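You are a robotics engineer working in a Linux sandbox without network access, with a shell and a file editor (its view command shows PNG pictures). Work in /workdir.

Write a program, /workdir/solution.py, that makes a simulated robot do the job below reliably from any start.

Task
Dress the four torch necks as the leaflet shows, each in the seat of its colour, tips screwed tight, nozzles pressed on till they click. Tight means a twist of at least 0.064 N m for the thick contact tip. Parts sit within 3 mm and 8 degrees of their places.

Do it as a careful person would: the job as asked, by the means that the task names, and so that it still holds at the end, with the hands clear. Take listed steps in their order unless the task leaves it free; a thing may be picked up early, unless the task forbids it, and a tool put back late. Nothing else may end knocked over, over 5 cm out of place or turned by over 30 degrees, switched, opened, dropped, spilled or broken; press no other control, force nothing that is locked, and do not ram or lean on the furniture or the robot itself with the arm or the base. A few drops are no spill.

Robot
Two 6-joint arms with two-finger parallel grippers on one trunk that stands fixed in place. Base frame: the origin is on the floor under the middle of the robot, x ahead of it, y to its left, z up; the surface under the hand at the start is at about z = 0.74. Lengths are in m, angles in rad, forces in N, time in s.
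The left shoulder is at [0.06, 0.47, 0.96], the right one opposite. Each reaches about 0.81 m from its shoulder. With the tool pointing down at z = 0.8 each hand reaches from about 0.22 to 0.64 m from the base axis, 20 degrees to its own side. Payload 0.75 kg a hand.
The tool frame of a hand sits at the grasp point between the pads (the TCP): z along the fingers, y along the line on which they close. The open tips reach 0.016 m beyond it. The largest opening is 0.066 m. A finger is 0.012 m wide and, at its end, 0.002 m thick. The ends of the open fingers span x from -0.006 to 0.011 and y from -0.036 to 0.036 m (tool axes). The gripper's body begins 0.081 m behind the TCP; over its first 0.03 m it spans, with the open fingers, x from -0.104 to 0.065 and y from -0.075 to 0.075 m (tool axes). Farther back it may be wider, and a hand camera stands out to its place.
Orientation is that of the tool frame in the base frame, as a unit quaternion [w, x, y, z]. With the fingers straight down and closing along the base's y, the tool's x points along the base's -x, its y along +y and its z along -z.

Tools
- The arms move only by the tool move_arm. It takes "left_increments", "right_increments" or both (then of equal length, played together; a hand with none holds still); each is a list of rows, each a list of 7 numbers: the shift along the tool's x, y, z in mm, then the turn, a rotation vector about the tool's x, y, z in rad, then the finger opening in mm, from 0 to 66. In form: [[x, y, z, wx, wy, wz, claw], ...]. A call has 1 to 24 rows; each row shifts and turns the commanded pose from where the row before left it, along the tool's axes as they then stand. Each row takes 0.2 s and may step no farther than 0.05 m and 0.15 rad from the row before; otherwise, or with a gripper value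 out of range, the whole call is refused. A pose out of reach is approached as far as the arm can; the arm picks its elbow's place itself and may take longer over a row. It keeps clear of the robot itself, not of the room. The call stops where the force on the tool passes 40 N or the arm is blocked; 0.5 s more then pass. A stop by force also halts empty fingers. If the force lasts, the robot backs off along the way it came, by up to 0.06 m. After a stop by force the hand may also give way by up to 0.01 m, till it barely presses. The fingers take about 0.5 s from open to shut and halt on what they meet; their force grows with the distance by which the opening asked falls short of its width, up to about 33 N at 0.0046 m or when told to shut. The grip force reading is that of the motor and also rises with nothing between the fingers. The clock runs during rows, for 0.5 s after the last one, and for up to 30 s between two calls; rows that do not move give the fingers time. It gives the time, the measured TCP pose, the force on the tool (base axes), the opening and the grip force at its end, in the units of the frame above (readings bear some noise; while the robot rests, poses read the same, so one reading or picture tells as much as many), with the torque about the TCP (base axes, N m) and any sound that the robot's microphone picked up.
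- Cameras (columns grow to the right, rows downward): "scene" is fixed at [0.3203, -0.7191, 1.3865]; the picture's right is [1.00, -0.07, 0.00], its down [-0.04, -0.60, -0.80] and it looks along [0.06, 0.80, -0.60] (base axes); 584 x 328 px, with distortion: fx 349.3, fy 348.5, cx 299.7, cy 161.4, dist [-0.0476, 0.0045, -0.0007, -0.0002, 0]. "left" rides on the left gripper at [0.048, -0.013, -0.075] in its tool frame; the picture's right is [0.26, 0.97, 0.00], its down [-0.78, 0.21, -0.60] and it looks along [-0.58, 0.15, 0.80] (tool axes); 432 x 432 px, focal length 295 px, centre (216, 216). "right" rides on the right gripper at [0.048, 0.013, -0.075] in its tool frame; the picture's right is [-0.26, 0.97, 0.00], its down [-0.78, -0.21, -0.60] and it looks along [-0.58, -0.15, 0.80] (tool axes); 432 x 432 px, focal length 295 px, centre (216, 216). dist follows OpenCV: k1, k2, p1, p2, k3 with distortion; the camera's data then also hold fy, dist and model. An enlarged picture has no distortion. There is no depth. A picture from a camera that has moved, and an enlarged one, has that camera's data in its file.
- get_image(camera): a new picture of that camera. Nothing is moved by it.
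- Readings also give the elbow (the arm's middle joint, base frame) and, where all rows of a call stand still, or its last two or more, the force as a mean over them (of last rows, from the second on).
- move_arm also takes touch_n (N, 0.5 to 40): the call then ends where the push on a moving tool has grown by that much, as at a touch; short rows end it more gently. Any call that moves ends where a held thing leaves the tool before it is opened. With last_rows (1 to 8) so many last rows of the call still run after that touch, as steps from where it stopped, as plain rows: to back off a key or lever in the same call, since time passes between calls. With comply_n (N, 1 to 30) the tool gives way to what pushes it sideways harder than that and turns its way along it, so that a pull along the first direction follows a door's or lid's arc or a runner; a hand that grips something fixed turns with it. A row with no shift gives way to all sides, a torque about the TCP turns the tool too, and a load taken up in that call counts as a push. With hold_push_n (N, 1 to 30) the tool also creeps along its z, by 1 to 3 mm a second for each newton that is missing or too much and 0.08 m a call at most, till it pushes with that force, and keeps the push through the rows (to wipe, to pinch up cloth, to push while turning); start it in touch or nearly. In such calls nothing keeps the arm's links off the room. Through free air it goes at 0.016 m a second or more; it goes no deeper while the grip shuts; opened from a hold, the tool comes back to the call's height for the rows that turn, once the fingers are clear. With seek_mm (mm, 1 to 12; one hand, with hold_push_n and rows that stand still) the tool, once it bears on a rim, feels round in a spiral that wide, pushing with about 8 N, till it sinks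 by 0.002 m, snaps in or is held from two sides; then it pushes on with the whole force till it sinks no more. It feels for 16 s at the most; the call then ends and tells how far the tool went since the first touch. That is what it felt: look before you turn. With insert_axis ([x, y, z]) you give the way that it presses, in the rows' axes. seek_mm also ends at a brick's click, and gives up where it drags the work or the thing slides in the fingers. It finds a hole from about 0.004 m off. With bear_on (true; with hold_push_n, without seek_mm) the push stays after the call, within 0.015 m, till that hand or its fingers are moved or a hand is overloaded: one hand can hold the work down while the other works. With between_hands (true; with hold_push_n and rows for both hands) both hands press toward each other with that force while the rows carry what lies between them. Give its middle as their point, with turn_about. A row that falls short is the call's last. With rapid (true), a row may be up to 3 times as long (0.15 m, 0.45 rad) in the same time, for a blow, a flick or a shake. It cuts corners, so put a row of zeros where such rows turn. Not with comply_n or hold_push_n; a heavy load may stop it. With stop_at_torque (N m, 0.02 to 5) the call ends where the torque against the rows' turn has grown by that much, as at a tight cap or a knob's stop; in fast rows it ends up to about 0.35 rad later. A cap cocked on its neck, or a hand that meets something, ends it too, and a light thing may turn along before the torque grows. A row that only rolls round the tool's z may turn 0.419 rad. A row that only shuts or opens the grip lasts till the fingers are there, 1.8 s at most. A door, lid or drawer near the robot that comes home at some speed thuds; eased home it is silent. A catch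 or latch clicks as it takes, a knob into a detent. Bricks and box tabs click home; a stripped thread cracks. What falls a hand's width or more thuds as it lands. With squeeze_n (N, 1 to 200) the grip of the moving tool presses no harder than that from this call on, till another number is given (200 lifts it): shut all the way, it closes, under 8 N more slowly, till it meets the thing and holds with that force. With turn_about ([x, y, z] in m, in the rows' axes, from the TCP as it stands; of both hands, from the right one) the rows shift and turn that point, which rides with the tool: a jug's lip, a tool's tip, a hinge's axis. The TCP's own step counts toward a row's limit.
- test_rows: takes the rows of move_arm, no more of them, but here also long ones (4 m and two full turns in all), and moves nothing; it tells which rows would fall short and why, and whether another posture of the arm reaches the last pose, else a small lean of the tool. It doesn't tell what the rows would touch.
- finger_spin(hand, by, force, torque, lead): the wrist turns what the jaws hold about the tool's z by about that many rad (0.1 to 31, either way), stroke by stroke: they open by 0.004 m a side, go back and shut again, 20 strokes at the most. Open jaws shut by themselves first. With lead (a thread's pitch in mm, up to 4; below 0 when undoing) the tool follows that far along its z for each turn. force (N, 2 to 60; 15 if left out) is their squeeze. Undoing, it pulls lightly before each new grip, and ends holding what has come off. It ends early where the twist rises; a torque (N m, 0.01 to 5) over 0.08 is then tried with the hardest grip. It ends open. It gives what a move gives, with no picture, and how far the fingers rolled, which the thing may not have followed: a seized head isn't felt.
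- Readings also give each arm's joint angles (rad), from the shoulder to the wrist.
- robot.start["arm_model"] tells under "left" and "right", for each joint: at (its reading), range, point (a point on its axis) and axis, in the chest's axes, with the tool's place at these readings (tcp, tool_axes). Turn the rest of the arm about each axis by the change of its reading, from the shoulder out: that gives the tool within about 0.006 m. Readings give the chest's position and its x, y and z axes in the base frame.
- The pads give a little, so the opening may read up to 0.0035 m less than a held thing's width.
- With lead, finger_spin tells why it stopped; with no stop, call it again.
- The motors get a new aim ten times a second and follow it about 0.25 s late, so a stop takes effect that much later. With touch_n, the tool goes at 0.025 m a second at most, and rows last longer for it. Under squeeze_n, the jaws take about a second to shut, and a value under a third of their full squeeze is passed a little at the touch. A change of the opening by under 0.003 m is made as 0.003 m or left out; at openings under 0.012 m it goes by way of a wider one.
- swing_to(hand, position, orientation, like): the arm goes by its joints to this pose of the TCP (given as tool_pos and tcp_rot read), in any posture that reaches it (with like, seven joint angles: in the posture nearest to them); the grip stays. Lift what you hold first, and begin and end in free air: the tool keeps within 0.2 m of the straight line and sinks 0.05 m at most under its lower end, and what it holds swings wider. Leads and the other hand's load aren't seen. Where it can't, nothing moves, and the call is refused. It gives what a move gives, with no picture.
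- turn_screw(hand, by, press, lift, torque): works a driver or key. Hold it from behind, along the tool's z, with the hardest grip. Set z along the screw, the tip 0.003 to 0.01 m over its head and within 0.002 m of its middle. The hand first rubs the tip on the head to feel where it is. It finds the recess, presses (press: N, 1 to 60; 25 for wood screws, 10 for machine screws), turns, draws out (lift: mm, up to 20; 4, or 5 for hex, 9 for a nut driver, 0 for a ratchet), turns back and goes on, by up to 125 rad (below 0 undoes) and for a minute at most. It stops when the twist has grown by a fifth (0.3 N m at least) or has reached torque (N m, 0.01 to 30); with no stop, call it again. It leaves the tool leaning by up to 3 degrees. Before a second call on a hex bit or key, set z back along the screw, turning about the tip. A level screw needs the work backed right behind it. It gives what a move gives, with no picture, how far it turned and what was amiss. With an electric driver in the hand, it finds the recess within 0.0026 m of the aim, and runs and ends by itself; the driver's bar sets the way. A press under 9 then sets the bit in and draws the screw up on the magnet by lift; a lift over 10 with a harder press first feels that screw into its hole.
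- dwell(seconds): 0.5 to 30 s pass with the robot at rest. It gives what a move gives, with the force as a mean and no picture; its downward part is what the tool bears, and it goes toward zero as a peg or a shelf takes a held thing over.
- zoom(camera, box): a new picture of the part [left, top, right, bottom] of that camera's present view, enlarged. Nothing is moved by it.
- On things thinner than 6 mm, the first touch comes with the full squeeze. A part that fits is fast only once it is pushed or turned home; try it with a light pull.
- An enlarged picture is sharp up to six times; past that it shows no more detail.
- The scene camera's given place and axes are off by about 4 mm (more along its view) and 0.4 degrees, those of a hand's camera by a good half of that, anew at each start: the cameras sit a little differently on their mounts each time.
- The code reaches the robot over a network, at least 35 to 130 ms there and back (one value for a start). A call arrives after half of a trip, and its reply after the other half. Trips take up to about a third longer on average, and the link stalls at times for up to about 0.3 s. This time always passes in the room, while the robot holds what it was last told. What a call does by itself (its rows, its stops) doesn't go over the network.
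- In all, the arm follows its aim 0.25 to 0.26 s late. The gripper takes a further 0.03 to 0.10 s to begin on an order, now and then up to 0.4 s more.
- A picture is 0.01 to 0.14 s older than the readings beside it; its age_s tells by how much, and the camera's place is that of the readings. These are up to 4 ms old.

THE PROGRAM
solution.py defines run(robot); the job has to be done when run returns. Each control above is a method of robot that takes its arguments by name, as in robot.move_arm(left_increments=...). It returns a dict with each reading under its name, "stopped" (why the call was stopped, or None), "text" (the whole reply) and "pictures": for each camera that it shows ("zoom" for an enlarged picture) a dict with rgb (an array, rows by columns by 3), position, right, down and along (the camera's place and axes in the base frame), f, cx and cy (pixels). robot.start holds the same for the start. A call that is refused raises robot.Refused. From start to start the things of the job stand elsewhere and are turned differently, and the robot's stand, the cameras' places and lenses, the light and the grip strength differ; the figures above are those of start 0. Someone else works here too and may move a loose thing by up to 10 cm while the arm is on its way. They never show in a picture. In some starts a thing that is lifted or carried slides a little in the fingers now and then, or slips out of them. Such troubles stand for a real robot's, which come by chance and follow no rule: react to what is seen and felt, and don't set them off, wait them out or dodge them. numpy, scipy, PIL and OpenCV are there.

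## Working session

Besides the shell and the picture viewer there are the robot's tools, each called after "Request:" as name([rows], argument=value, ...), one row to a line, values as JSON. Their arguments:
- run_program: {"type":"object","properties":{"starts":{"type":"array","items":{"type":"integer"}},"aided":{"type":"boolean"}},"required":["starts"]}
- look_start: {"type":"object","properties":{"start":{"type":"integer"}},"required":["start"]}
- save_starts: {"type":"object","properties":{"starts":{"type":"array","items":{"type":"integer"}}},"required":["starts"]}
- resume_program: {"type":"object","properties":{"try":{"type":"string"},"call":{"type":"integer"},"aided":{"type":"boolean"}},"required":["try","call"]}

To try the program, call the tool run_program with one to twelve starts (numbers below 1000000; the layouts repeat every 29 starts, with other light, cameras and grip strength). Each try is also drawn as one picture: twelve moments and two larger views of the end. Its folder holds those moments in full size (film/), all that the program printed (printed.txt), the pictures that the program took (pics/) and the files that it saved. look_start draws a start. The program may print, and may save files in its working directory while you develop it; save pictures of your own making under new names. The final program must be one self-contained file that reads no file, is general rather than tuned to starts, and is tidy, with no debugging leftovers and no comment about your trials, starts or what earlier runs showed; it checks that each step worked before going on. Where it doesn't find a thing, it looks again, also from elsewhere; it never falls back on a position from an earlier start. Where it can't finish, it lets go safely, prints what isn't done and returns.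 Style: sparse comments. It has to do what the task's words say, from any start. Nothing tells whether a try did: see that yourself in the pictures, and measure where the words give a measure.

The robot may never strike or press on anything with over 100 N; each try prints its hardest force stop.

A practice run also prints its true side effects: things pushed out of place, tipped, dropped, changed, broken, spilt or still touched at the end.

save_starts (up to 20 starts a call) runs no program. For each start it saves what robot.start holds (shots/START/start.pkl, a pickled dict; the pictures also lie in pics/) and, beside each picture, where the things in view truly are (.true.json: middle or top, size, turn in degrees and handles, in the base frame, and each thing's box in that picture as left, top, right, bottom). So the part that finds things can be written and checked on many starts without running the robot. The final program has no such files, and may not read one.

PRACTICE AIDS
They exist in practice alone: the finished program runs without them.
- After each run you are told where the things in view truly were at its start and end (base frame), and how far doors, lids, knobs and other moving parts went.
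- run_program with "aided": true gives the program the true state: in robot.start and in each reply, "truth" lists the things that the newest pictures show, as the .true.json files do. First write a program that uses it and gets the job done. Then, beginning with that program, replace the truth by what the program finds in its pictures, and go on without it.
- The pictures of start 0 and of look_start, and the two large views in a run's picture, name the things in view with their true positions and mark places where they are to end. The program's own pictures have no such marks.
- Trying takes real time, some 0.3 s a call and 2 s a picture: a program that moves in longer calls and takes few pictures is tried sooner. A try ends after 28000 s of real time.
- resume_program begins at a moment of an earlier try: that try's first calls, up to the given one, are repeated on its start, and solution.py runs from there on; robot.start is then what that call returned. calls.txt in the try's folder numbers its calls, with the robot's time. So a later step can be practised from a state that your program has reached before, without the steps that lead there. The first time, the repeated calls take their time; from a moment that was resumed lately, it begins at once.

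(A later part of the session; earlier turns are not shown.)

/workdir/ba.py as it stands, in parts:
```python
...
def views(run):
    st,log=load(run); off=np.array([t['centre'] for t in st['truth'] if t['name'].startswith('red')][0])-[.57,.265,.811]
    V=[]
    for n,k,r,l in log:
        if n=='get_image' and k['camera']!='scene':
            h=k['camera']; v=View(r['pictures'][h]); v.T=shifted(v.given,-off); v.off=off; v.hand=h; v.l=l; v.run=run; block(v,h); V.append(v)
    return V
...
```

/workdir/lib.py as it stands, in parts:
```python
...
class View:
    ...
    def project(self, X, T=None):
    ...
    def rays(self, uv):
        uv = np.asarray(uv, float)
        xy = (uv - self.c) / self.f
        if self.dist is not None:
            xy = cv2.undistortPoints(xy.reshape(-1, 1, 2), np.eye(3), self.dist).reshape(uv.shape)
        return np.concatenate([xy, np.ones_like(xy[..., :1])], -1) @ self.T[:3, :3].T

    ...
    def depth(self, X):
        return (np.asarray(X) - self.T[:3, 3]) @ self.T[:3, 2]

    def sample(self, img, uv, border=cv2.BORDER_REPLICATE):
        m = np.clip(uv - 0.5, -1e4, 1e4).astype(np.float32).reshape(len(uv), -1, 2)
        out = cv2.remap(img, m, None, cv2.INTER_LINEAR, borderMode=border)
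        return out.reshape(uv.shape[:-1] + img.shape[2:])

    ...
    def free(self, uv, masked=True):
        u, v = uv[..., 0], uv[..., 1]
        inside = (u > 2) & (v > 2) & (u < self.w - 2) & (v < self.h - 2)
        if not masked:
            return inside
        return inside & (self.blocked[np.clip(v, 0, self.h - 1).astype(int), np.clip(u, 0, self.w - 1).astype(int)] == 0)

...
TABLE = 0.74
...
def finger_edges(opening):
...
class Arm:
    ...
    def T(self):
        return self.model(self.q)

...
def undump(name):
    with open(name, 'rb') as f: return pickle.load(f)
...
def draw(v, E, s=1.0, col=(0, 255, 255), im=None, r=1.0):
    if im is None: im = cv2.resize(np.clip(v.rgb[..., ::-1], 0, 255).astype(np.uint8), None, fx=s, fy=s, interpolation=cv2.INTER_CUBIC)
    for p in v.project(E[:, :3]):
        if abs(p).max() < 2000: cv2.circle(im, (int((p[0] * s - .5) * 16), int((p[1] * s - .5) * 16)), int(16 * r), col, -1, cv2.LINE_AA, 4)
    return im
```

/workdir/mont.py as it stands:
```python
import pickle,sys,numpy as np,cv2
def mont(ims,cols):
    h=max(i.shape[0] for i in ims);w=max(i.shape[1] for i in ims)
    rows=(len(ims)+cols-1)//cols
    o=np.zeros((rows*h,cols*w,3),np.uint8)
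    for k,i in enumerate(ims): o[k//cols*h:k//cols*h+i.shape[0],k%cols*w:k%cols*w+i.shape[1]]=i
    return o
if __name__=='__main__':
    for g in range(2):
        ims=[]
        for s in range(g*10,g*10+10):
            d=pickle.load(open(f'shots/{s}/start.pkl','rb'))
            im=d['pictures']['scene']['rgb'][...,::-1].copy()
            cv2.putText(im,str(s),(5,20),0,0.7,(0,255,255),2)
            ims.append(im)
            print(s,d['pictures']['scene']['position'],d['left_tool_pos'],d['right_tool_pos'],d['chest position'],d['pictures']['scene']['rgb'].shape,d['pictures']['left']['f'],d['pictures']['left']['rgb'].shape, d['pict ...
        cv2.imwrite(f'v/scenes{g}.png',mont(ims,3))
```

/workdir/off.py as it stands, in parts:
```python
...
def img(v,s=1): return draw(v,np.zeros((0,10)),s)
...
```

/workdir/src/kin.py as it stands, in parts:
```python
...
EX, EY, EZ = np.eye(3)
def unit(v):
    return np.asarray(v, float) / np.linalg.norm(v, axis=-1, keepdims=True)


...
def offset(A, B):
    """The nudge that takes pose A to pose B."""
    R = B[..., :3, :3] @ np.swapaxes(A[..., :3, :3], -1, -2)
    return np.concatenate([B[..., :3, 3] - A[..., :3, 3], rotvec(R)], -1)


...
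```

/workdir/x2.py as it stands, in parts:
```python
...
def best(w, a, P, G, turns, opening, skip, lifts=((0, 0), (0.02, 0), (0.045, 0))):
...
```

Request:
run_program(starts=[2,4,5,7,9,12,14,17])

```text
start 2: the program ran to its end; ended at 116 s after 66 calls; force stops 0; side effects: none; picture: runs/028_start2/film.png
truly, at the start (base frame, m): white torch neck middle [0.45, 0.265, 0.811], turned -70.0 degrees; insulator ring middle [0.294, 0.054, 0.745], turned 19.0 degrees; gas diffuser middle [0.309, -0.252, 0.749], turned -55.0 degrees; blue torch neck middle [0.31, 0.265, 0.811], turned -125.0 degrees; insulator ring middle [0.415, 0.007, 0.745], turned -100.0 degrees; gas diffuser middle [0.325, -0.311, 0.749], turned 38.0 degrees; red torch neck middle [0.52, 0.265, 0.811], turned -30.0 degrees; insulator ring middle [0.432, 0.202, 0.745], turned -157.0 degrees; gas diffuser middle [0.412, 0.071, 0.749], turned 173.0 degrees; green torch neck middle [0.38, 0.265, 0.811], turned -90.0 degrees; insulator ring middle [0.265, -0.097, 0.745], turned -54.0 degrees; gas diffuser middle [0.266, -0.047, 0.749], turned -13.0 degrees; thick contact tip middle [0.595, 0.282, 0.746], turned -159.0 degrees; wide gas nozzle middle [0.571, -0.047, 0.754], turned -93.0 degrees; thick contact tip middle [0.569, -0.208, 0.746], turned -33.0 degrees; wide gas nozzle middle [0.274, -0.183, 0.754], turned -88.0 degrees
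truly, at the end (base frame, m): white torch neck middle [0.45, 0.265, 0.811], turned -70.0 degrees; insulator ring middle [0.294, 0.054, 0.745], turned 19.0 degrees; gas diffuser middle [0.309, -0.252, 0.749], turned -55.0 degrees; blue torch neck middle [0.31, 0.265, 0.811], turned -125.0 degrees; insulator ring middle [0.415, 0.007, 0.745], turned -100.0 degrees; gas diffuser middle [0.325, -0.311, 0.749], turned 38.0 degrees; red torch neck middle [0.52, 0.265, 0.811], turned -30.0 degrees; insulator ring middle [0.432, 0.202, 0.745], turned -157.0 degrees; gas diffuser middle [0.412, 0.071, 0.749], turned 173.0 degrees; green torch neck middle [0.38, 0.265, 0.811], turned -90.0 degrees; insulator ring middle [0.265, -0.097, 0.745], turned -54.0 degrees; gas diffuser middle [0.266, -0.047, 0.749], turned -13.0 degrees; thick contact tip middle [0.595, 0.282, 0.746], turned -159.0 degrees; wide gas nozzle middle [0.571, -0.047, 0.754], turned -93.0 degrees; thick contact tip middle [0.569, -0.208, 0.746], turned -33.0 degrees; wide gas nozzle middle [0.274, -0.183, 0.754], turned -88.0 degrees
mount 0.95 found [0.4527 0.0247 0.    ] [0.   0.   0.06] 2.39
TRAVEL None [ -43.   27.  113.   96.  -12. -131.] [ -42.   26.  113.   92.  -12. -128.] []
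298/0.95:31.1,3.99 295/0.85:6.8,1.58 213/0.78:1.3,0.22 305/0.91:1.4,0.32 231/0.86:1.8,0.33 158/0.90:0.6,0.39 178/0.77:2.3,0.68 158/0.83:0.4,0.29 221/0.78:0.5,0.20
errors [  1.7  -4.1  -4.6  59.1 -18.9  23.1 -54.3 -25.6  -2.2   5.5   0.1  42.5  -1.3   0.4   0.   -0.6  -1.3   0.1   0.1  -0.   -0.2] 46.1
mount 0.95 found [0.4643 0.0316 0.    ] [ 0.    0.   -0.06] 2.03
TRAVEL None [  44.   10.  126. -102.  -19.  138.] [  50.   20.  110. -102.    1.  154.] ['right hand out of reach, approached as far as the arm can: row 11 (row 11: joint 6 at its end (1 is at the shoulder); short by 0.022 m and 0.087 rad)']
243/1.00:29.4,4.29 354/0.94:3.7,2.15 313/0.90:2.4,0.35 303/0.94:1.3,0.31 224/0.92:1.3,0.17 106/0.71:1.9,0.23 337/0.88:0.6,0.25 345/0.87:1.1,0.21 192/0.81:0.6,0.09
errors [ -1.5  -2.4  -0.9 -62.6  24.1 -28.9 -34.8  39.9   0.3  -7.5  -0.3 -36.8  -1.    0.3   0.6  -0.   -0.4  -0.1   0.    0.3  -0.1] 100.5
TRAVEL None [  0. -26. 117.   0.  89.   0.] [ 26. -23. 122.  49.  65.  46.] []
cpu 5.72609096 calls 66

start 4: the program ran to its end; ended at 106 s after 64 calls; force stops 0; side effects: none; picture: runs/028_start4/film.png
truly, at the start (base frame, m): white torch neck middle [0.45, 0.115, 0.811], turned -70.0 degrees; insulator ring middle [0.274, -0.132, 0.745], turned -140.0 degrees; gas diffuser middle [0.493, -0.439, 0.749], turned -16.0 degrees; blue torch neck middle [0.31, 0.115, 0.811], turned -125.0 degrees; insulator ring middle [0.3, 0.008, 0.745], turned 74.0 degrees; gas diffuser middle [0.431, -0.332, 0.749], turned 0.0 degrees; red torch neck middle [0.52, 0.115, 0.811], turned -30.0 degrees; insulator ring middle [0.537, 0.049, 0.745], turned 165.0 degrees; gas diffuser middle [0.261, -0.377, 0.749], turned 105.0 degrees; green torch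 neck middle [0.38, 0.115, 0.811], turned -90.0 degrees; insulator ring middle [0.385, -0.407, 0.745], turned 107.0 degrees; gas diffuser middle [0.654, -0.308, 0.749], turned 106.0 degrees; thick contact tip middle [0.525, -0.105, 0.746], turned -112.0 degrees; wide gas nozzle middle [0.565, -0.313, 0.754], turned -169.0 degrees; thick contact tip middle [0.485, -0.347, 0.746], turned 4.0 degrees; wide gas nozzle middle [0.533, -0.249, 0.754], turned -8.0 degrees
truly, at the end (base frame, m): white torch neck middle [0.45, 0.115, 0.811], turned -70.0 degrees; insulator ring middle [0.274, -0.132, 0.745], turned -140.0 degrees; gas diffuser middle [0.493, -0.439, 0.749], turned -16.0 degrees; blue torch neck middle [0.31, 0.115, 0.811], turned -125.0 degrees; insulator ring middle [0.3, 0.008, 0.745], turned 74.0 degrees; gas diffuser middle [0.431, -0.332, 0.749], turned 0.0 degrees; red torch neck middle [0.52, 0.115, 0.811], turned -30.0 degrees; insulator ring middle [0.537, 0.049, 0.745], turned 165.0 degrees; gas diffuser middle [0.261, -0.377, 0.749], turned 105.0 degrees; green torch neck middle [0.38, 0.115, 0.811], turned -90.0 degrees; insulator ring middle [0.385, -0.407, 0.745], turned 107.0 degrees; gas diffuser middle [0.654, -0.308, 0.749], turned 106.0 degrees; thick contact tip middle [0.525, -0.105, 0.746], turned -112.0 degrees; wide gas nozzle middle [0.565, -0.313, 0.754], turned -169.0 degrees; thick contact tip middle [0.485, -0.347, 0.746], turned 4.0 degrees; wide gas nozzle middle [0.533, -0.249, 0.754], turned -8.0 degrees
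mount 0.98 found [ 0.4932 -0.1272  0.    ] [0.   0.   0.12] 5.97
X57/0.62:0.0,2.70 X24/0.49:0.0,2.87 335/0.97:11.5,3.15 138/0.64:8.7,2.32 212/0.82:2.5,0.30 237/0.84:1.0,0.14 275/0.89:0.9,0.18 226/0.82:1.4,0.38 274/0.90:0.4,0.10
errors [  4.5   3.1   3.7  11.5  56.1  61.8 -40.3 -51.1  -0.2   2.2  -6.1 113.2  -1.    0.4  -0.2  -0.    0.6   0.2  -0.   -0.2  -0. ] 43.4
mount 0.96 found [ 0.4623 -0.1304  0.    ] [ 0.    0.   -0.06] 1.61
349/0.97:16.7,2.85 297/0.91:15.1,3.09 330/0.91:2.5,0.27 181/0.86:1.4,0.40 174/0.83:0.5,0.16 243/0.92:1.1,0.33 301/0.96:0.4,0.01 328/0.95:0.5,0.17 303/0.84:1.0,0.25
errors [ -1.6   1.4  -3.4 -50.5  -2.1 -62.8 -35.3  27.   -0.8  -4.9  -3.8 -40.8  -1.2   0.1   1.2  -2.5  -1.7  -0.2  -0.   -0.5  -0.1] 86.1
cpu 5.358048875 calls 64

start 5: the program ran to its end; ended at 98 s after 62 calls; force stops 0; side effects: none; picture: runs/028_start5/film.png
truly, at the start (base frame, m): white torch neck middle [0.45, 0.365, 0.811], turned -70.0 degrees; insulator ring middle [0.247, 0.103, 0.745], turned 86.0 degrees; gas diffuser middle [0.415, 0.057, 0.749], turned 127.0 degrees; blue torch neck middle [0.31, 0.365, 0.811], turned -125.0 degrees; insulator ring middle [0.389, 0.289, 0.745], turned -117.0 degrees; gas diffuser middle [0.575, 0.151, 0.749], turned 164.0 degrees; red torch neck middle [0.52, 0.365, 0.811], turned -30.0 degrees; insulator ring middle [0.29, -0.02, 0.745], turned 61.0 degrees; gas diffuser middle [0.303, 0.209, 0.749], turned 60.0 degrees; green torch neck middle [0.38, 0.365, 0.811], turned -90.0 degrees; insulator ring middle [0.249, 0.257, 0.745], turned -115.0 degrees; gas diffuser middle [0.573, 0.193, 0.749], turned 98.0 degrees; thick contact tip middle [0.58, 0.328, 0.746], turned 62.0 degrees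; wide gas nozzle middle [0.558, 0.02, 0.754], turned 23.0 degrees; thick contact tip middle [0.588, -0.098, 0.746], turned -82.0 degrees; wide gas nozzle middle [0.462, -0.073, 0.754], turned -26.0 degrees
truly, at the end (base frame, m): white torch neck middle [0.45, 0.365, 0.811], turned -70.0 degrees; insulator ring middle [0.247, 0.103, 0.745], turned 86.0 degrees; gas diffuser middle [0.415, 0.057, 0.749], turned 127.0 degrees; blue torch neck middle [0.31, 0.365, 0.811], turned -125.0 degrees; insulator ring middle [0.389, 0.289, 0.745], turned -117.0 degrees; gas diffuser middle [0.575, 0.151, 0.749], turned 164.0 degrees; red torch neck middle [0.52, 0.365, 0.811], turned -30.0 degrees; insulator ring middle [0.29, -0.02, 0.745], turned 61.0 degrees; gas diffuser middle [0.303, 0.209, 0.749], turned 60.0 degrees; green torch neck middle [0.38, 0.365, 0.811], turned -90.0 degrees; insulator ring middle [0.249, 0.257, 0.745], turned -115.0 degrees; gas diffuser middle [0.573, 0.193, 0.749], turned 98.0 degrees; thick contact tip middle [0.58, 0.328, 0.746], turned 62.0 degrees; wide gas nozzle middle [0.558, 0.02, 0.754], turned 23.0 degrees; thick contact tip middle [0.588, -0.098, 0.746], turned -82.0 degrees; wide gas nozzle middle [0.462, -0.073, 0.754], turned -26.0 degrees
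mount 0.98 found [0.487  0.1483 0.    ] [0.   0.   0.06] 1.14
no route
TRAVEL None [-64.   1. 137.  94.  24. 145.] [-51.  11. 134.  39.  -1. 164.] ["left hand out of reach, approached as far as the arm can: row 6 (row 6: the arm can't take that pose from this posture; short by 0.005 m and 0.087 rad)"]
350/0.96:26.0,3.98 247/0.88:8.0,1.97 299/0.90:2.1,0.47 140/0.78:0.5,0.31 291/0.83:1.6,0.18 319/0.92:1.1,0.19 204/0.77:0.5,0.26 109/0.84:1.4,0.07 229/0.85:0.7,0.17
errors [  3.2   4.4  -3.4 -64.8 -18.5  65.6 -13.7   4.5  -0.1  -0.5  -5.5  79.5   0.4  -0.1   0.6   3.3  -0.7   0.2  -0.2  -0.4   0.1] 37.9
mount 0.43 found [0.4464 0.1222 0.    ] [0.   0.   0.12] 3.97
TRAVEL None [ 35.  34. 107. 103.  51. -30.] [ 54.  31. 106.  26.  11. -60.] []
138/0.95:10.8,3.21 X75/0.38:0.0,2.78 236/0.69:6.9,5.63 279/0.92:3.6,0.36 358/0.88:2.8,0.29 299/0.88:0.5,0.10 270/0.87:1.5,0.26 247/0.93:1.2,0.23 338/1.00:0.4,0.09
errors [  4.8  -3.6  -4.3 -19.7 -14.8  75.2  41.1 -43.5   0.5  -0.7   5.5 120.9   1.3   1.5  -2.2   5.6  -3.2   0.2  -0.1  -0.7   0.2] 90.9
cpu 5.374207415 calls 62

start 7: the program ran to its end; ended at 109 s after 67 calls; force stops 0; side effects: none; picture: runs/028_start7/film.png
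truly, at the start (base frame, m): white torch neck middle [0.5, 0.265, 0.811], turned -70.0 degrees; insulator ring middle [0.454, -0.097, 0.745], turned -118.0 degrees; gas diffuser middle [0.608, -0.012, 0.749], turned 127.0 degrees; blue torch neck middle [0.36, 0.265, 0.811], turned -125.0 degrees; insulator ring middle [0.357, -0.131, 0.745], turned -166.0 degrees; gas diffuser middle [0.3, -0.047, 0.749], turned -46.0 degrees; red torch neck middle [0.57, 0.265, 0.811], turned -30.0 degrees; insulator ring middle [0.349, 0.175, 0.745], turned -31.0 degrees; gas diffuser middle [0.616, -0.226, 0.749], turned 46.0 degrees; green torch neck middle [0.43, 0.265, 0.811], turned -90.0 degrees; insulator ring middle [0.297, -0.248, 0.745], turned 4.0 degrees; gas diffuser middle [0.599, -0.182, 0.749], turned 146.0 degrees; thick contact tip middle [0.634, 0.261, 0.746], turned -65.0 degrees; wide gas nozzle middle [0.589, -0.082, 0.754], turned -15.0 degrees; thick contact tip middle [0.483, 0.211, 0.746], turned 133.0 degrees; wide gas nozzle middle [0.737, -0.266, 0.754], turned 20.0 degrees
truly, at the end (base frame, m): white torch neck middle [0.5, 0.265, 0.811], turned -70.0 degrees; gas diffuser middle [0.608, -0.012, 0.749], turned 127.0 degrees; insulator ring middle [0.357, -0.131, 0.745], turned -166.0 degrees; gas diffuser middle [0.3, -0.047, 0.749], turned -46.0 degrees; red torch neck middle [0.57, 0.265, 0.811], turned -30.0 degrees; gas diffuser middle [0.616, -0.226, 0.749], turned 46.0 degrees; insulator ring middle [0.297, -0.248, 0.745], turned 4.0 degrees; gas diffuser middle [0.599, -0.182, 0.749], turned 146.0 degrees; wide gas nozzle middle [0.589, -0.082, 0.754], turned -15.0 degrees; thick contact tip middle [0.483, 0.211, 0.746], turned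 133.0 degrees; wide gas nozzle middle [0.737, -0.266, 0.754], turned 20.0 degrees; thick contact tip middle [0.422, -0.16, 0.746], turned 31.0 degrees; thick contact tip middle [0.416, 0.181, 0.746], turned -80.0 degrees; wide gas nozzle middle [0.602, 0.069, 0.754], turned -144.0 degrees; yellow roll box middle [0.335, -0.44, 0.755], turned -82.0 degrees; blue hose plug middle [0.295, 0.491, 0.747], turned -180.0 degrees
mount 0.96 found [0.5352 0.0319 0.    ] [0.   0.   0.06] 1.75
330/0.90:8.4,1.67 335/0.91:4.2,2.91 274/0.88:0.3,0.10 346/0.94:2.4,0.36 233/0.85:0.6,0.22 322/0.92:0.9,0.15 305/0.89:0.3,0.08 206/0.84:0.4,0.27 373/0.99:0.8,0.12
errors [  2.7   0.5   3.3 -34.1  12.4  59.4 -13.8 -15.4  -0.9   1.8  -6.6  67.6  -0.7   0.5   0.5   1.4  -1.4   0.1  -0.   -0.4   0. ] 37.0
mount 0.97 found [0.5336 0.0277 0.    ] [ 0.  0. -0.] 2.22
no route
271/0.98:13.4,2.09 303/0.88:1.3,0.27 300/0.80:2.0,0.15 169/0.68:2.8,0.74 332/0.87:0.8,0.09 332/0.92:1.0,0.13 361/0.91:0.6,0.13 240/0.90:1.0,0.17 181/0.70:0.7,0.32
errors [-0.2  1.4 -3.2 17.2 28.2 11.5 12.9  6.5  0.1 -0.3 -3.7 -5.7 -0.4  0.5  1.3  0.9  2.   0.   0.1  0.2 -0.1] 97.0
cpu 5.666155897 calls 67

start 9: the program ran to its end; ended at 66 s after 44 calls; force stops 0; side effects: none; picture: runs/028_start9/film.png
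truly, at the start (base frame, m): white torch neck middle [0.5, 0.065, 0.811], turned -70.0 degrees; insulator ring middle [0.46, -0.047, 0.745], turned -167.0 degrees; gas diffuser middle [0.416, -0.316, 0.749], turned -74.0 degrees; blue torch neck middle [0.36, 0.065, 0.811], turned -125.0 degrees; insulator ring middle [0.316, -0.01, 0.745], turned -49.0 degrees; gas diffuser middle [0.598, -0.299, 0.749], turned -29.0 degrees; red torch neck middle [0.57, 0.065, 0.811], turned -30.0 degrees; insulator ring middle [0.352, -0.266, 0.745], turned -69.0 degrees; gas diffuser middle [0.595, -0.151, 0.749], turned -33.0 degrees; green torch neck middle [0.43, 0.065, 0.811], turned -90.0 degrees; insulator ring middle [0.423, -0.391, 0.745], turned 96.0 degrees; gas diffuser middle [0.551, -0.428, 0.749], turned -10.0 degrees; thick contact tip middle [0.435, 0.156, 0.746], turned -13.0 degrees; wide gas nozzle middle [0.489, -0.483, 0.754], turned -175.0 degrees; thick contact tip middle [0.379, -0.051, 0.746], turned 120.0 degrees; wide gas nozzle middle [0.323, -0.18, 0.754], turned -171.0 degrees
truly, at the end (base frame, m): white torch neck middle [0.5, 0.065, 0.811], turned -70.0 degrees; insulator ring middle [0.46, -0.047, 0.745], turned -167.0 degrees; gas diffuser middle [0.416, -0.316, 0.749], turned -74.0 degrees; blue torch neck middle [0.36, 0.065, 0.811], turned -125.0 degrees; gas diffuser middle [0.598, -0.299, 0.749], turned -29.0 degrees; red torch neck middle [0.57, 0.065, 0.811], turned -30.0 degrees; insulator ring middle [0.352, -0.266, 0.745], turned -69.0 degrees; gas diffuser middle [0.595, -0.151, 0.749], turned -33.0 degrees; green torch neck middle [0.43, 0.065, 0.811], turned -90.0 degrees; insulator ring middle [0.423, -0.391, 0.745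], turned 96.0 degrees; gas diffuser middle [0.551, -0.428, 0.749], turned -10.0 degrees; wide gas nozzle middle [0.489, -0.483, 0.754], turned -175.0 degrees; thick contact tip middle [0.379, -0.051, 0.746], turned 120.0 degrees; thick contact tip middle [0.599, -0.221, 0.746], turned 66.0 degrees; wide gas nozzle middle [0.34, -0.455, 0.754], turned -173.0 degrees; thick contact tip middle [0.44, -0.223, 0.746], turned -113.0 degrees
mount 0.97 found [ 0.7671 -0.2965  0.    ] [0.   0.   0.36] 5.76
X54/0.36:0.0,3.52
errors [0. 0. 0. 0. 0. 0. 0. 0. 0. 0. 0. 0. 0. 0. 0. 0. 0. 0. 0. 0. 0.] 7.3
TRAVEL None [ -37.   55.   36. -162.  -44.   -6.] [ -42.   47.   41. -100.    1.  -24.] ['left hand out of reach, approached as far as the arm can: row 1 (row 1: the arm is stretched; short by 0.029 m and 0.14 rad)']
mount 0.98 found [ 0.5123 -0.1883  0.    ] [ 0.    0.   -0.06] 1.16
TRAVEL None [ 54.   2. 131. -77.  35. -94.] [ 28.   8. 132. -83.  -0. -37.] ["right hand out of reach, approached as far as the arm can: row 6 (row 6: the arm can't take that pose from this posture; short by 0.008 m and 0.122 rad)"]
364/0.92:14.1,2.85 331/0.99:11.8,1.76 338/0.94:1.8,0.18 222/0.80:0.7,0.42 301/0.88:1.6,0.36 249/0.90:1.5,0.31 333/0.88:0.9,0.11 308/0.89:1.1,0.17 235/0.76:0.7,0.18
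errors [ -1.8  -6.7  -1.2 -32.8 -14.9 -23.4 -33.2  21.8  -0.3  -3.1   2.6 -45.9  -0.5  -0.5   0.9  -1.1  -0.3  -0.1   0.1   0.1  -0.2] 49.7
cpu 4.037709957 calls 44

start 12: the program ran to its end; ended at 106 s after 67 calls; force stops 0; side effects: none; picture: runs/028_start12/film.png
truly, at the start (base frame, m): white torch neck middle [0.5, 0.265, 0.811], turned -70.0 degrees; insulator ring middle [0.331, 0.199, 0.745], turned -124.0 degrees; gas diffuser middle [0.584, -0.16, 0.749], turned -42.0 degrees; blue torch neck middle [0.36, 0.265, 0.811], turned -125.0 degrees; insulator ring middle [0.368, 0.061, 0.745], turned -148.0 degrees; gas diffuser middle [0.594, 0.084, 0.749], turned -30.0 degrees; red torch neck middle [0.57, 0.265, 0.811], turned -30.0 degrees; insulator ring middle [0.423, -0.146, 0.745], turned 71.0 degrees; gas diffuser middle [0.298, -0.02, 0.749], turned -70.0 degrees; green torch neck middle [0.43, 0.265, 0.811], turned -90.0 degrees; insulator ring middle [0.29, -0.142, 0.745], turned 150.0 degrees; gas diffuser middle [0.414, 0.157, 0.749], turned 55.0 degrees; thick contact tip middle [0.426, -0.289, 0.746], turned 147.0 degrees; wide gas nozzle middle [0.501, -0.24, 0.754], turned -55.0 degrees; thick contact tip middle [0.354, -0.177, 0.746], turned -71.0 degrees; wide gas nozzle middle [0.509, -0.196, 0.754], turned 132.0 degrees
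truly, at the end (base frame, m): white torch neck middle [0.5, 0.265, 0.811], turned -70.0 degrees; insulator ring middle [0.331, 0.199, 0.745], turned -124.0 degrees; gas diffuser middle [0.584, -0.16, 0.749], turned -42.0 degrees; blue torch neck middle [0.36, 0.265, 0.811], turned -125.0 degrees; insulator ring middle [0.368, 0.061, 0.745], turned -148.0 degrees; gas diffuser middle [0.594, 0.084, 0.749], turned -30.0 degrees; red torch neck middle [0.57, 0.265, 0.811], turned -30.0 degrees; insulator ring middle [0.423, -0.146, 0.745], turned 71.0 degrees; gas diffuser middle [0.298, -0.02, 0.749], turned -70.0 degrees; green torch neck middle [0.43, 0.265, 0.811], turned -90.0 degrees; insulator ring middle [0.29, -0.142, 0.745], turned 150.0 degrees; gas diffuser middle [0.414, 0.157, 0.749], turned 55.0 degrees; thick contact tip middle [0.426, -0.289, 0.746], turned 147.0 degrees; wide gas nozzle middle [0.501, -0.24, 0.754], turned -55.0 degrees; thick contact tip middle [0.354, -0.177, 0.746], turned -71.0 degrees; wide gas nozzle middle [0.509, -0.196, 0.754], turned 132.0 degrees
mount 0.95 found [0.5259 0.0258 0.    ] [ 0.  0. -0.] 1.44
285/0.83:7.2,1.74 358/0.97:4.3,0.90 285/0.84:1.7,0.31 249/0.83:0.2,0.10 169/0.76:0.8,0.16 276/0.84:0.2,0.09 219/0.94:0.4,0.07 254/0.81:0.6,0.26 160/0.66:1.1,0.29
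errors [  0.1  -4.4  -7.5 -11.6  -2.3 -22.9  -2.1   7.5  -1.3   1.6   3.9   2.6  -0.2  -0.2   0.4   0.3   0.2  -0.1  -0.   -0.4   0.3] 38.2
mount 0.64 found [0.5286 0.0138 0.    ] [0.   0.   0.06] 1.95
217/0.83:20.3,2.31 269/0.80:11.1,2.30 304/0.81:5.6,0.91 172/0.90:3.3,0.13 281/0.81:0.6,0.28 286/0.87:1.8,0.11 349/0.89:0.5,0.25 201/0.85:1.3,0.25 289/0.91:1.0,0.22
errors [  1.8   2.9  -1.6  40.8 -16.1  53.5  30.8 -36.    2.7  -2.8  -2.2  45.8   2.8   2.2  -3.7   1.2  -4.6   0.1  -0.2   0.    0.6] 90.9
cpu 5.33303057 calls 67

start 14: the program ran to its end; ended at 106 s after 66 calls; force stops 0; side effects: none; picture: runs/028_start14/film.png
truly, at the start (base frame, m): white torch neck middle [0.45, 0.315, 0.811], turned -70.0 degrees; insulator ring middle [0.402, 0.216, 0.745], turned -123.0 degrees; gas diffuser middle [0.492, -0.145, 0.749], turned 160.0 degrees; blue torch neck middle [0.31, 0.315, 0.811], turned -125.0 degrees; insulator ring middle [0.432, 0.37, 0.745], turned -149.0 degrees; gas diffuser middle [0.55, 0.027, 0.749], turned -23.0 degrees; red torch neck middle [0.52, 0.315, 0.811], turned -30.0 degrees; gas diffuser middle [0.612, -0.177, 0.749], turned -46.0 degrees; green torch neck middle [0.38, 0.315, 0.811], turned -90.0 degrees; insulator ring middle [0.343, 0.203, 0.745], turned -117.0 degrees; gas diffuser middle [0.552, 0.159, 0.749], turned 162.0 degrees; thick contact tip middle [0.581, 0.213, 0.746], turned 139.0 degrees; wide gas nozzle middle [0.545, -0.253, 0.754], turned 139.0 degrees; thick contact tip middle [0.528, 0.207, 0.746], turned -132.0 degrees; wide gas nozzle middle [0.287, -0.162, 0.754], turned -129.0 degrees; thick contact tip middle [0.329, 0.134, 0.746], turned 179.0 degrees
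truly, at the end (base frame, m): white torch neck middle [0.45, 0.315, 0.811], turned -70.0 degrees; insulator ring middle [0.402, 0.216, 0.745], turned -123.0 degrees; gas diffuser middle [0.492, -0.145, 0.749], turned 160.0 degrees; insulator ring middle [0.432, 0.37, 0.745], turned -149.0 degrees; gas diffuser middle [0.55, 0.027, 0.749], turned -23.0 degrees; red torch neck middle [0.52, 0.315, 0.811], turned -30.0 degrees; insulator ring middle [0.253, -0.06, 0.745], turned 180.0 degrees; gas diffuser middle [0.612, -0.177, 0.749], turned -46.0 degrees; green torch neck middle [0.38, 0.315, 0.811], turned -90.0 degrees; insulator ring middle [0.343, 0.203, 0.745], turned -117.0 degrees; gas diffuser middle [0.552, 0.159, 0.749], turned 162.0 degrees; thick contact tip middle [0.581, 0.213, 0.746], turned 139.0 degrees; wide gas nozzle middle [0.545, -0.253, 0.754], turned 139.0 degrees; thick contact tip middle [0.528, 0.207, 0.746], turned -132.0 degrees; wide gas nozzle middle [0.287, -0.162, 0.754], turned -129.0 degrees; thick contact tip middle [0.329, 0.134, 0.746], turned 179.0 degrees
mount 0.99 found [0.4709 0.0771 0.    ] [0.   0.   0.06] 1.48
362/0.98:5.6,1.78 338/0.98:9.0,1.67 179/0.80:2.2,0.74 293/0.93:1.0,0.29 182/0.76:0.7,0.25 198/0.82:0.8,0.23 242/0.84:0.2,0.11 273/0.91:0.6,0.08 183/0.71:0.4,0.19
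errors [  2.2 -10.5  -0.3   8.3  10.8  27.7 -25.9 -18.9  -2.3   1.7   3.1  55.4   0.5   0.3   0.2  -0.7   0.7   0.1   0.1  -0.1   0.3] 37.0
mount 0.96 found [0.4654 0.0525 0.    ] [0.   0.   0.12] 2.16
242/0.98:32.5,3.94 318/0.89:11.1,4.70 339/0.85:1.0,0.83 167/0.67:1.8,0.68 232/0.79:1.4,0.25 368/0.92:2.5,0.15 323/0.85:1.0,0.12 326/0.90:0.7,0.10 356/0.91:0.5,0.08
errors [  4.3  -3.8  -1.4  35.  -39.7  73.8  50.9 -66.7   2.   -1.3   1.9 106.9   0.5  -0.    1.   -0.7   1.    0.2  -0.   -0.1  -0.1] 96.4
cpu 5.621065476999999 calls 66

start 17: the program ran to its end; ended at 114 s after 65 calls; force stops 0; side effects: none; picture: runs/028_start17/film.png
truly, at the start (base frame, m): white torch neck middle [0.45, 0.115, 0.811], turned -70.0 degrees; insulator ring middle [0.308, -0.003, 0.745], turned 18.0 degrees; gas diffuser middle [0.37, -0.325, 0.749], turned -101.0 degrees; blue torch neck middle [0.31, 0.115, 0.811], turned -125.0 degrees; insulator ring middle [0.573, -0.154, 0.745], turned -27.0 degrees; gas diffuser middle [0.289, -0.263, 0.749], turned -158.0 degrees; red torch neck middle [0.52, 0.115, 0.811], turned -30.0 degrees; insulator ring middle [0.557, -0.048, 0.745], turned -104.0 degrees; gas diffuser middle [0.404, -0.124, 0.749], turned 54.0 degrees; green torch neck middle [0.38, 0.115, 0.811], turned -90.0 degrees; insulator ring middle [0.573, -0.219, 0.745], turned 77.0 degrees; gas diffuser middle [0.676, -0.467, 0.749], turned 74.0 degrees; thick contact tip middle [0.47, 0.212, 0.746], turned -179.0 degrees; wide gas nozzle middle [0.412, -0.2, 0.754], turned -116.0 degrees; thick contact tip middle [0.557, -0.103, 0.746], turned 90.0 degrees; wide gas nozzle middle [0.296, -0.172, 0.754], turned -1.0 degrees
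truly, at the end (base frame, m): white torch neck middle [0.45, 0.115, 0.811], turned -70.0 degrees; insulator ring middle [0.308, -0.003, 0.745], turned 18.0 degrees; gas diffuser middle [0.37, -0.325, 0.749], turned -101.0 degrees; blue torch neck middle [0.31, 0.115, 0.811], turned -125.0 degrees; gas diffuser middle [0.289, -0.263, 0.749], turned -158.0 degrees; red torch neck middle [0.52, 0.115, 0.811], turned -30.0 degrees; insulator ring middle [0.557, -0.048, 0.745], turned -104.0 degrees; gas diffuser middle [0.404, -0.124, 0.749], turned 54.0 degrees; green torch neck middle [0.38, 0.115, 0.811], turned -90.0 degrees; gas diffuser middle [0.676, -0.467, 0.749], turned 74.0 degrees; thick contact tip middle [0.47, 0.212, 0.746], turned -179.0 degrees; wide gas nozzle middle [0.412, -0.2, 0.754], turned -116.0 degrees; thick contact tip middle [0.417, -0.393, 0.746], turned 174.0 degrees; wide gas nozzle middle [0.567, -0.376, 0.754], turned 130.0 degrees; thick contact tip middle [0.269, -0.414, 0.746], turned 127.0 degrees; wide gas nozzle middle [0.415, -0.327, 0.754], turned 96.0 degrees
mount 0.81 found [ 0.4612 -0.1662  0.    ] [ 0.    0.   -0.06] 5.34
110/0.93:23.2,4.67 210/0.85:2.8,0.92 302/0.93:0.6,0.54 240/0.84:1.2,0.21 178/0.77:1.2,0.34 243/0.89:0.8,0.17 214/0.78:1.1,0.23 312/0.88:0.9,0.12 289/0.85:1.0,0.10
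errors [ -2.9   1.2   0.4  49.5  43.9 -18.6  30.6 -14.3   0.1   8.8  -8.6 -72.6  -0.5  -0.3  -0.    2.7   1.1  -0.   -0.    0.4  -0.2] 44.0
mount 0.58 found [ 0.4882 -0.1197  0.    ] [ 0.  0. -0.] 1.22
363/0.96:17.1,2.14 249/0.94:5.2,0.44 327/0.92:4.9,0.14 264/0.92:2.2,0.32 188/0.81:0.8,0.12 278/0.81:3.9,0.27 159/0.87:2.8,0.29 258/0.85:2.4,0.23 231/0.78:1.0,0.30
errors [ -0.1  -3.9   0.1  18.7  33.5 -14.   17.5   8.2   0.2   0.2   1.9  -3.2   1.9   2.2  -4.1  -0.9  -1.1  -0.   -0.1  -1.1   0.4] 90.5
cpu 5.726550503 calls 65
```

```bash
cd /workdir; cat > t21.py <<'EOF'
exec(open('off.py').read())
V=undump('runs/028_start%s/views.pkl'%sys.argv[1])
ims=[img(v) for v in V if getattr(v,'tag','')=='survey']; print(len(ims),[ (v.w,v.h) for v in V if getattr(v,'tag','')=='scene'])
sc=[cv2.resize(img(v),(432,243)) for v in V if getattr(v,'tag','')=='scene']
ims=ims[:7]+[np.vstack(sc[1:])[:432]]
cv2.imwrite('v/a.png',mont(ims,4))
ims=[]
for s in (5,12,17):
    V=undump('runs/028_start%d/views.pkl'%s); ims+=[cv2.resize(img(v),(300,300)) for v in V if v.hand=='right'][:2]
cv2.imwrite('v/b.png',mont(ims,6))
EOF
python t21.py 7
```

```text
8 [(584, 328), (584, 327), (584, 327)]
```

View /workdir/v/a.png

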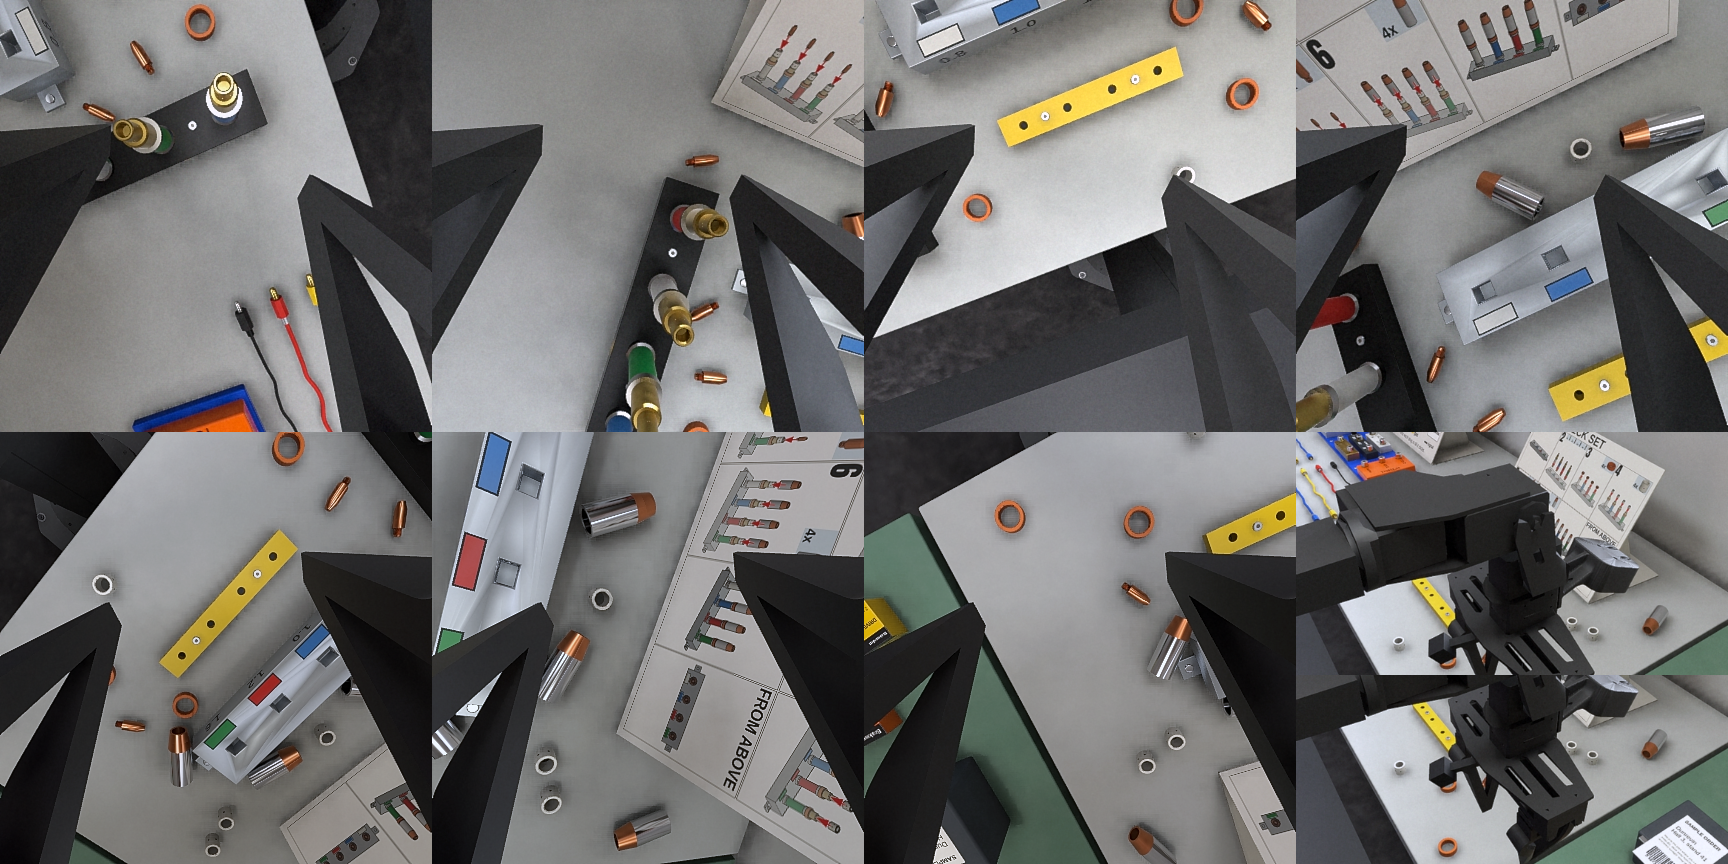

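View /workdir/v/b.png

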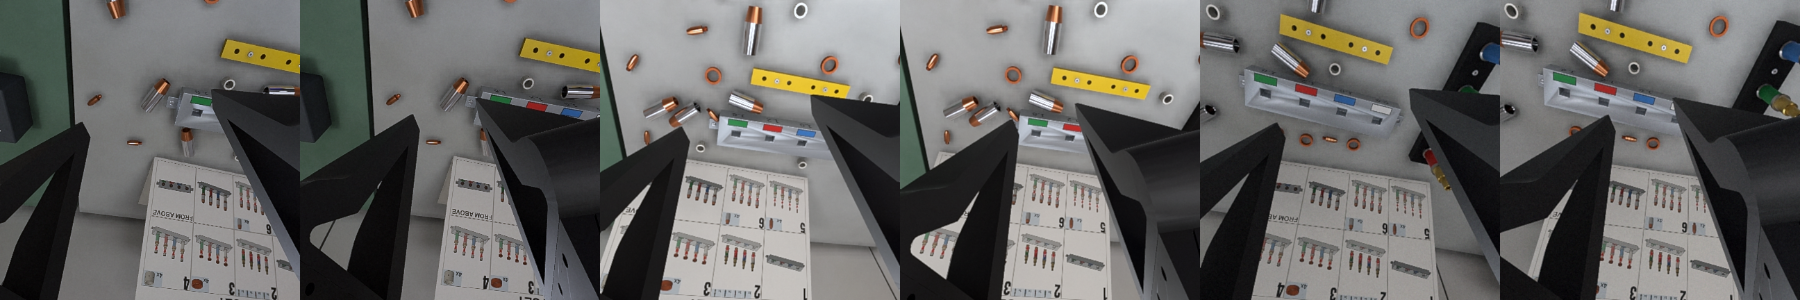

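```bash
cd /workdir; cat > t22.py <<'EOF'
exec(open('off.py').read())
ims=[]
for s in (7,12,2,14):
    V=[v for v in undump('runs/028_start%d/views.pkl'%s) if v.hand!='s' and (getattr(v,'tag','')=='survey' or hasattr(v,'quality'))]
    sift=cv2.SIFT_create(); F=[sift.detectAndCompute(cv2.cvtColor(img(v,2),cv2.COLOR_BGR2GRAY),None) for v in V]; P=[]
    for i in range(len(V)):
        for j in range(i):
            if F[i][1] is None or F[j][1] is None or np.linalg.norm(V[i].T[:3,3]-V[j].T[:3,3])<0.06: continue
            m=[a for a,b in cv2.BFMatcher().knnMatch(F[i][1],F[j][1],2) if a.distance<0.75*b.distance]
            if not m: continue
            a=unit(V[i].rays((np.array([F[i][0][x.queryIdx].pt for x in m])+.25)/2)); b=unit(V[j].rays((np.array([F[j][0][x.trainIdx].pt for x in m])+.25)/2))
            for p,q in zip(a,b):
                t,*_=np.linalg.lstsq(np.c_[p,-q],V[j].T[:3,3]-V[i].T[:3,3],rcond=None); X=V[i].T[:3,3]+t[0]*p; Y=V[j].T[:3,3]+t[1]*q
                if t.min()>0.1 and np.linalg.norm(X-Y)<0.002 and X[0]>0.1 and X[2]>0.76 and abs(X[1])<.6 and X[0]<.5: P.append((X+Y)/2)
    P=np.array(P); best=None; rng=np.random.default_rng(0)
    for k in range(500):
        a,b,c=P[rng.choice(len(P),3,replace=False)]; n=np.cross(b-a,c-a)
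        if np.linalg.norm(n)<1e-5: continue
        n=unit(n); inl=np.abs((P-a)@n)<0.002
        if best is None or inl.sum()>best.sum(): best=inl
    Q=P[best]; c=Q.mean(0); n=np.linalg.svd(Q-c)[2][2]; n*=np.sign(n[2]); U=unit(np.cross(EZ,n)); W=np.cross(n,U); o=c+W*(TABLE-c[2])/W[2]
    print(s,len(P),len(Q),'slope',np.degrees(np.arccos(n[2])).round(1),'U',U,'o',o)
    us=np.arange(-.27,.27,.001); ws=np.arange(.30,-.02,-.001); G=o+us[None,:,None]*U+ws[:,None,None]*W; acc=[]
    for v in V:
        uv=v.project(G); im=v.sample(v.rgb,uv); im[~(v.free(uv)&(v.depth(G)>0.05))]=np.nan; acc.append(im)
    im=np.nan_to_num(np.nanmedian(acc,0)).astype('u1')[...,::-1].copy(); ims.append(im)
cv2.imwrite('v/a.png',mont(ims,2))
for s in (5,12,17):
    S=undump('runs/028_start%d/s0.pkl'%s); a=S['R']; V=[v for v in undump('runs/028_start%d/views.pkl'%s) if v.hand=='right'][:2]
    print(s,offset(a.given_mount,a.mount)*1e3,[v.opening for v in V])
    if s!=17:
        for v in V: v.T=a.mount; ims.append(draw(v,finger_edges(v.opening),1.0,r=0.8))
cv2.imwrite('v/b.png',mont(ims[4:],4))
EOF
python t22.py 2>&1 | grep -v -i warn
```

```text
  im=np.nan_to_num(np.nanmedian(acc,0)).astype('u1')[...,::-1].copy(); ims.append(im)
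7 1414 1119 slope 60.0 U [-0.0684 -0.9977  0.    ] o [0.1538 0.0351 0.74  ]
12 1988 1505 slope 60.5 U [-0.0465 -0.9989  0.    ] o [ 0.1115 -0.0236  0.74  ]
2 3184 2432 slope 60.2 U [-0.0952 -0.9955  0.    ] o [ 0.1661 -0.035   0.74  ]
14 999 882 slope 60.2 U [-0.1255 -0.9921  0.    ] o [0.1583 0.0128 0.74  ]
5 [ 0.4574 -0.1452 -0.4505  0.9398 -0.3    -6.9628] [0.0661, 0.0319]
12 [0.8492 0.6111 3.0147 2.3066 1.5688 3.6387] [0.0659, 0.032]
17 [-1.8055  0.6743  4.5023 -0.9288  2.2054  4.0892] [0.0659, 0.0321]
```

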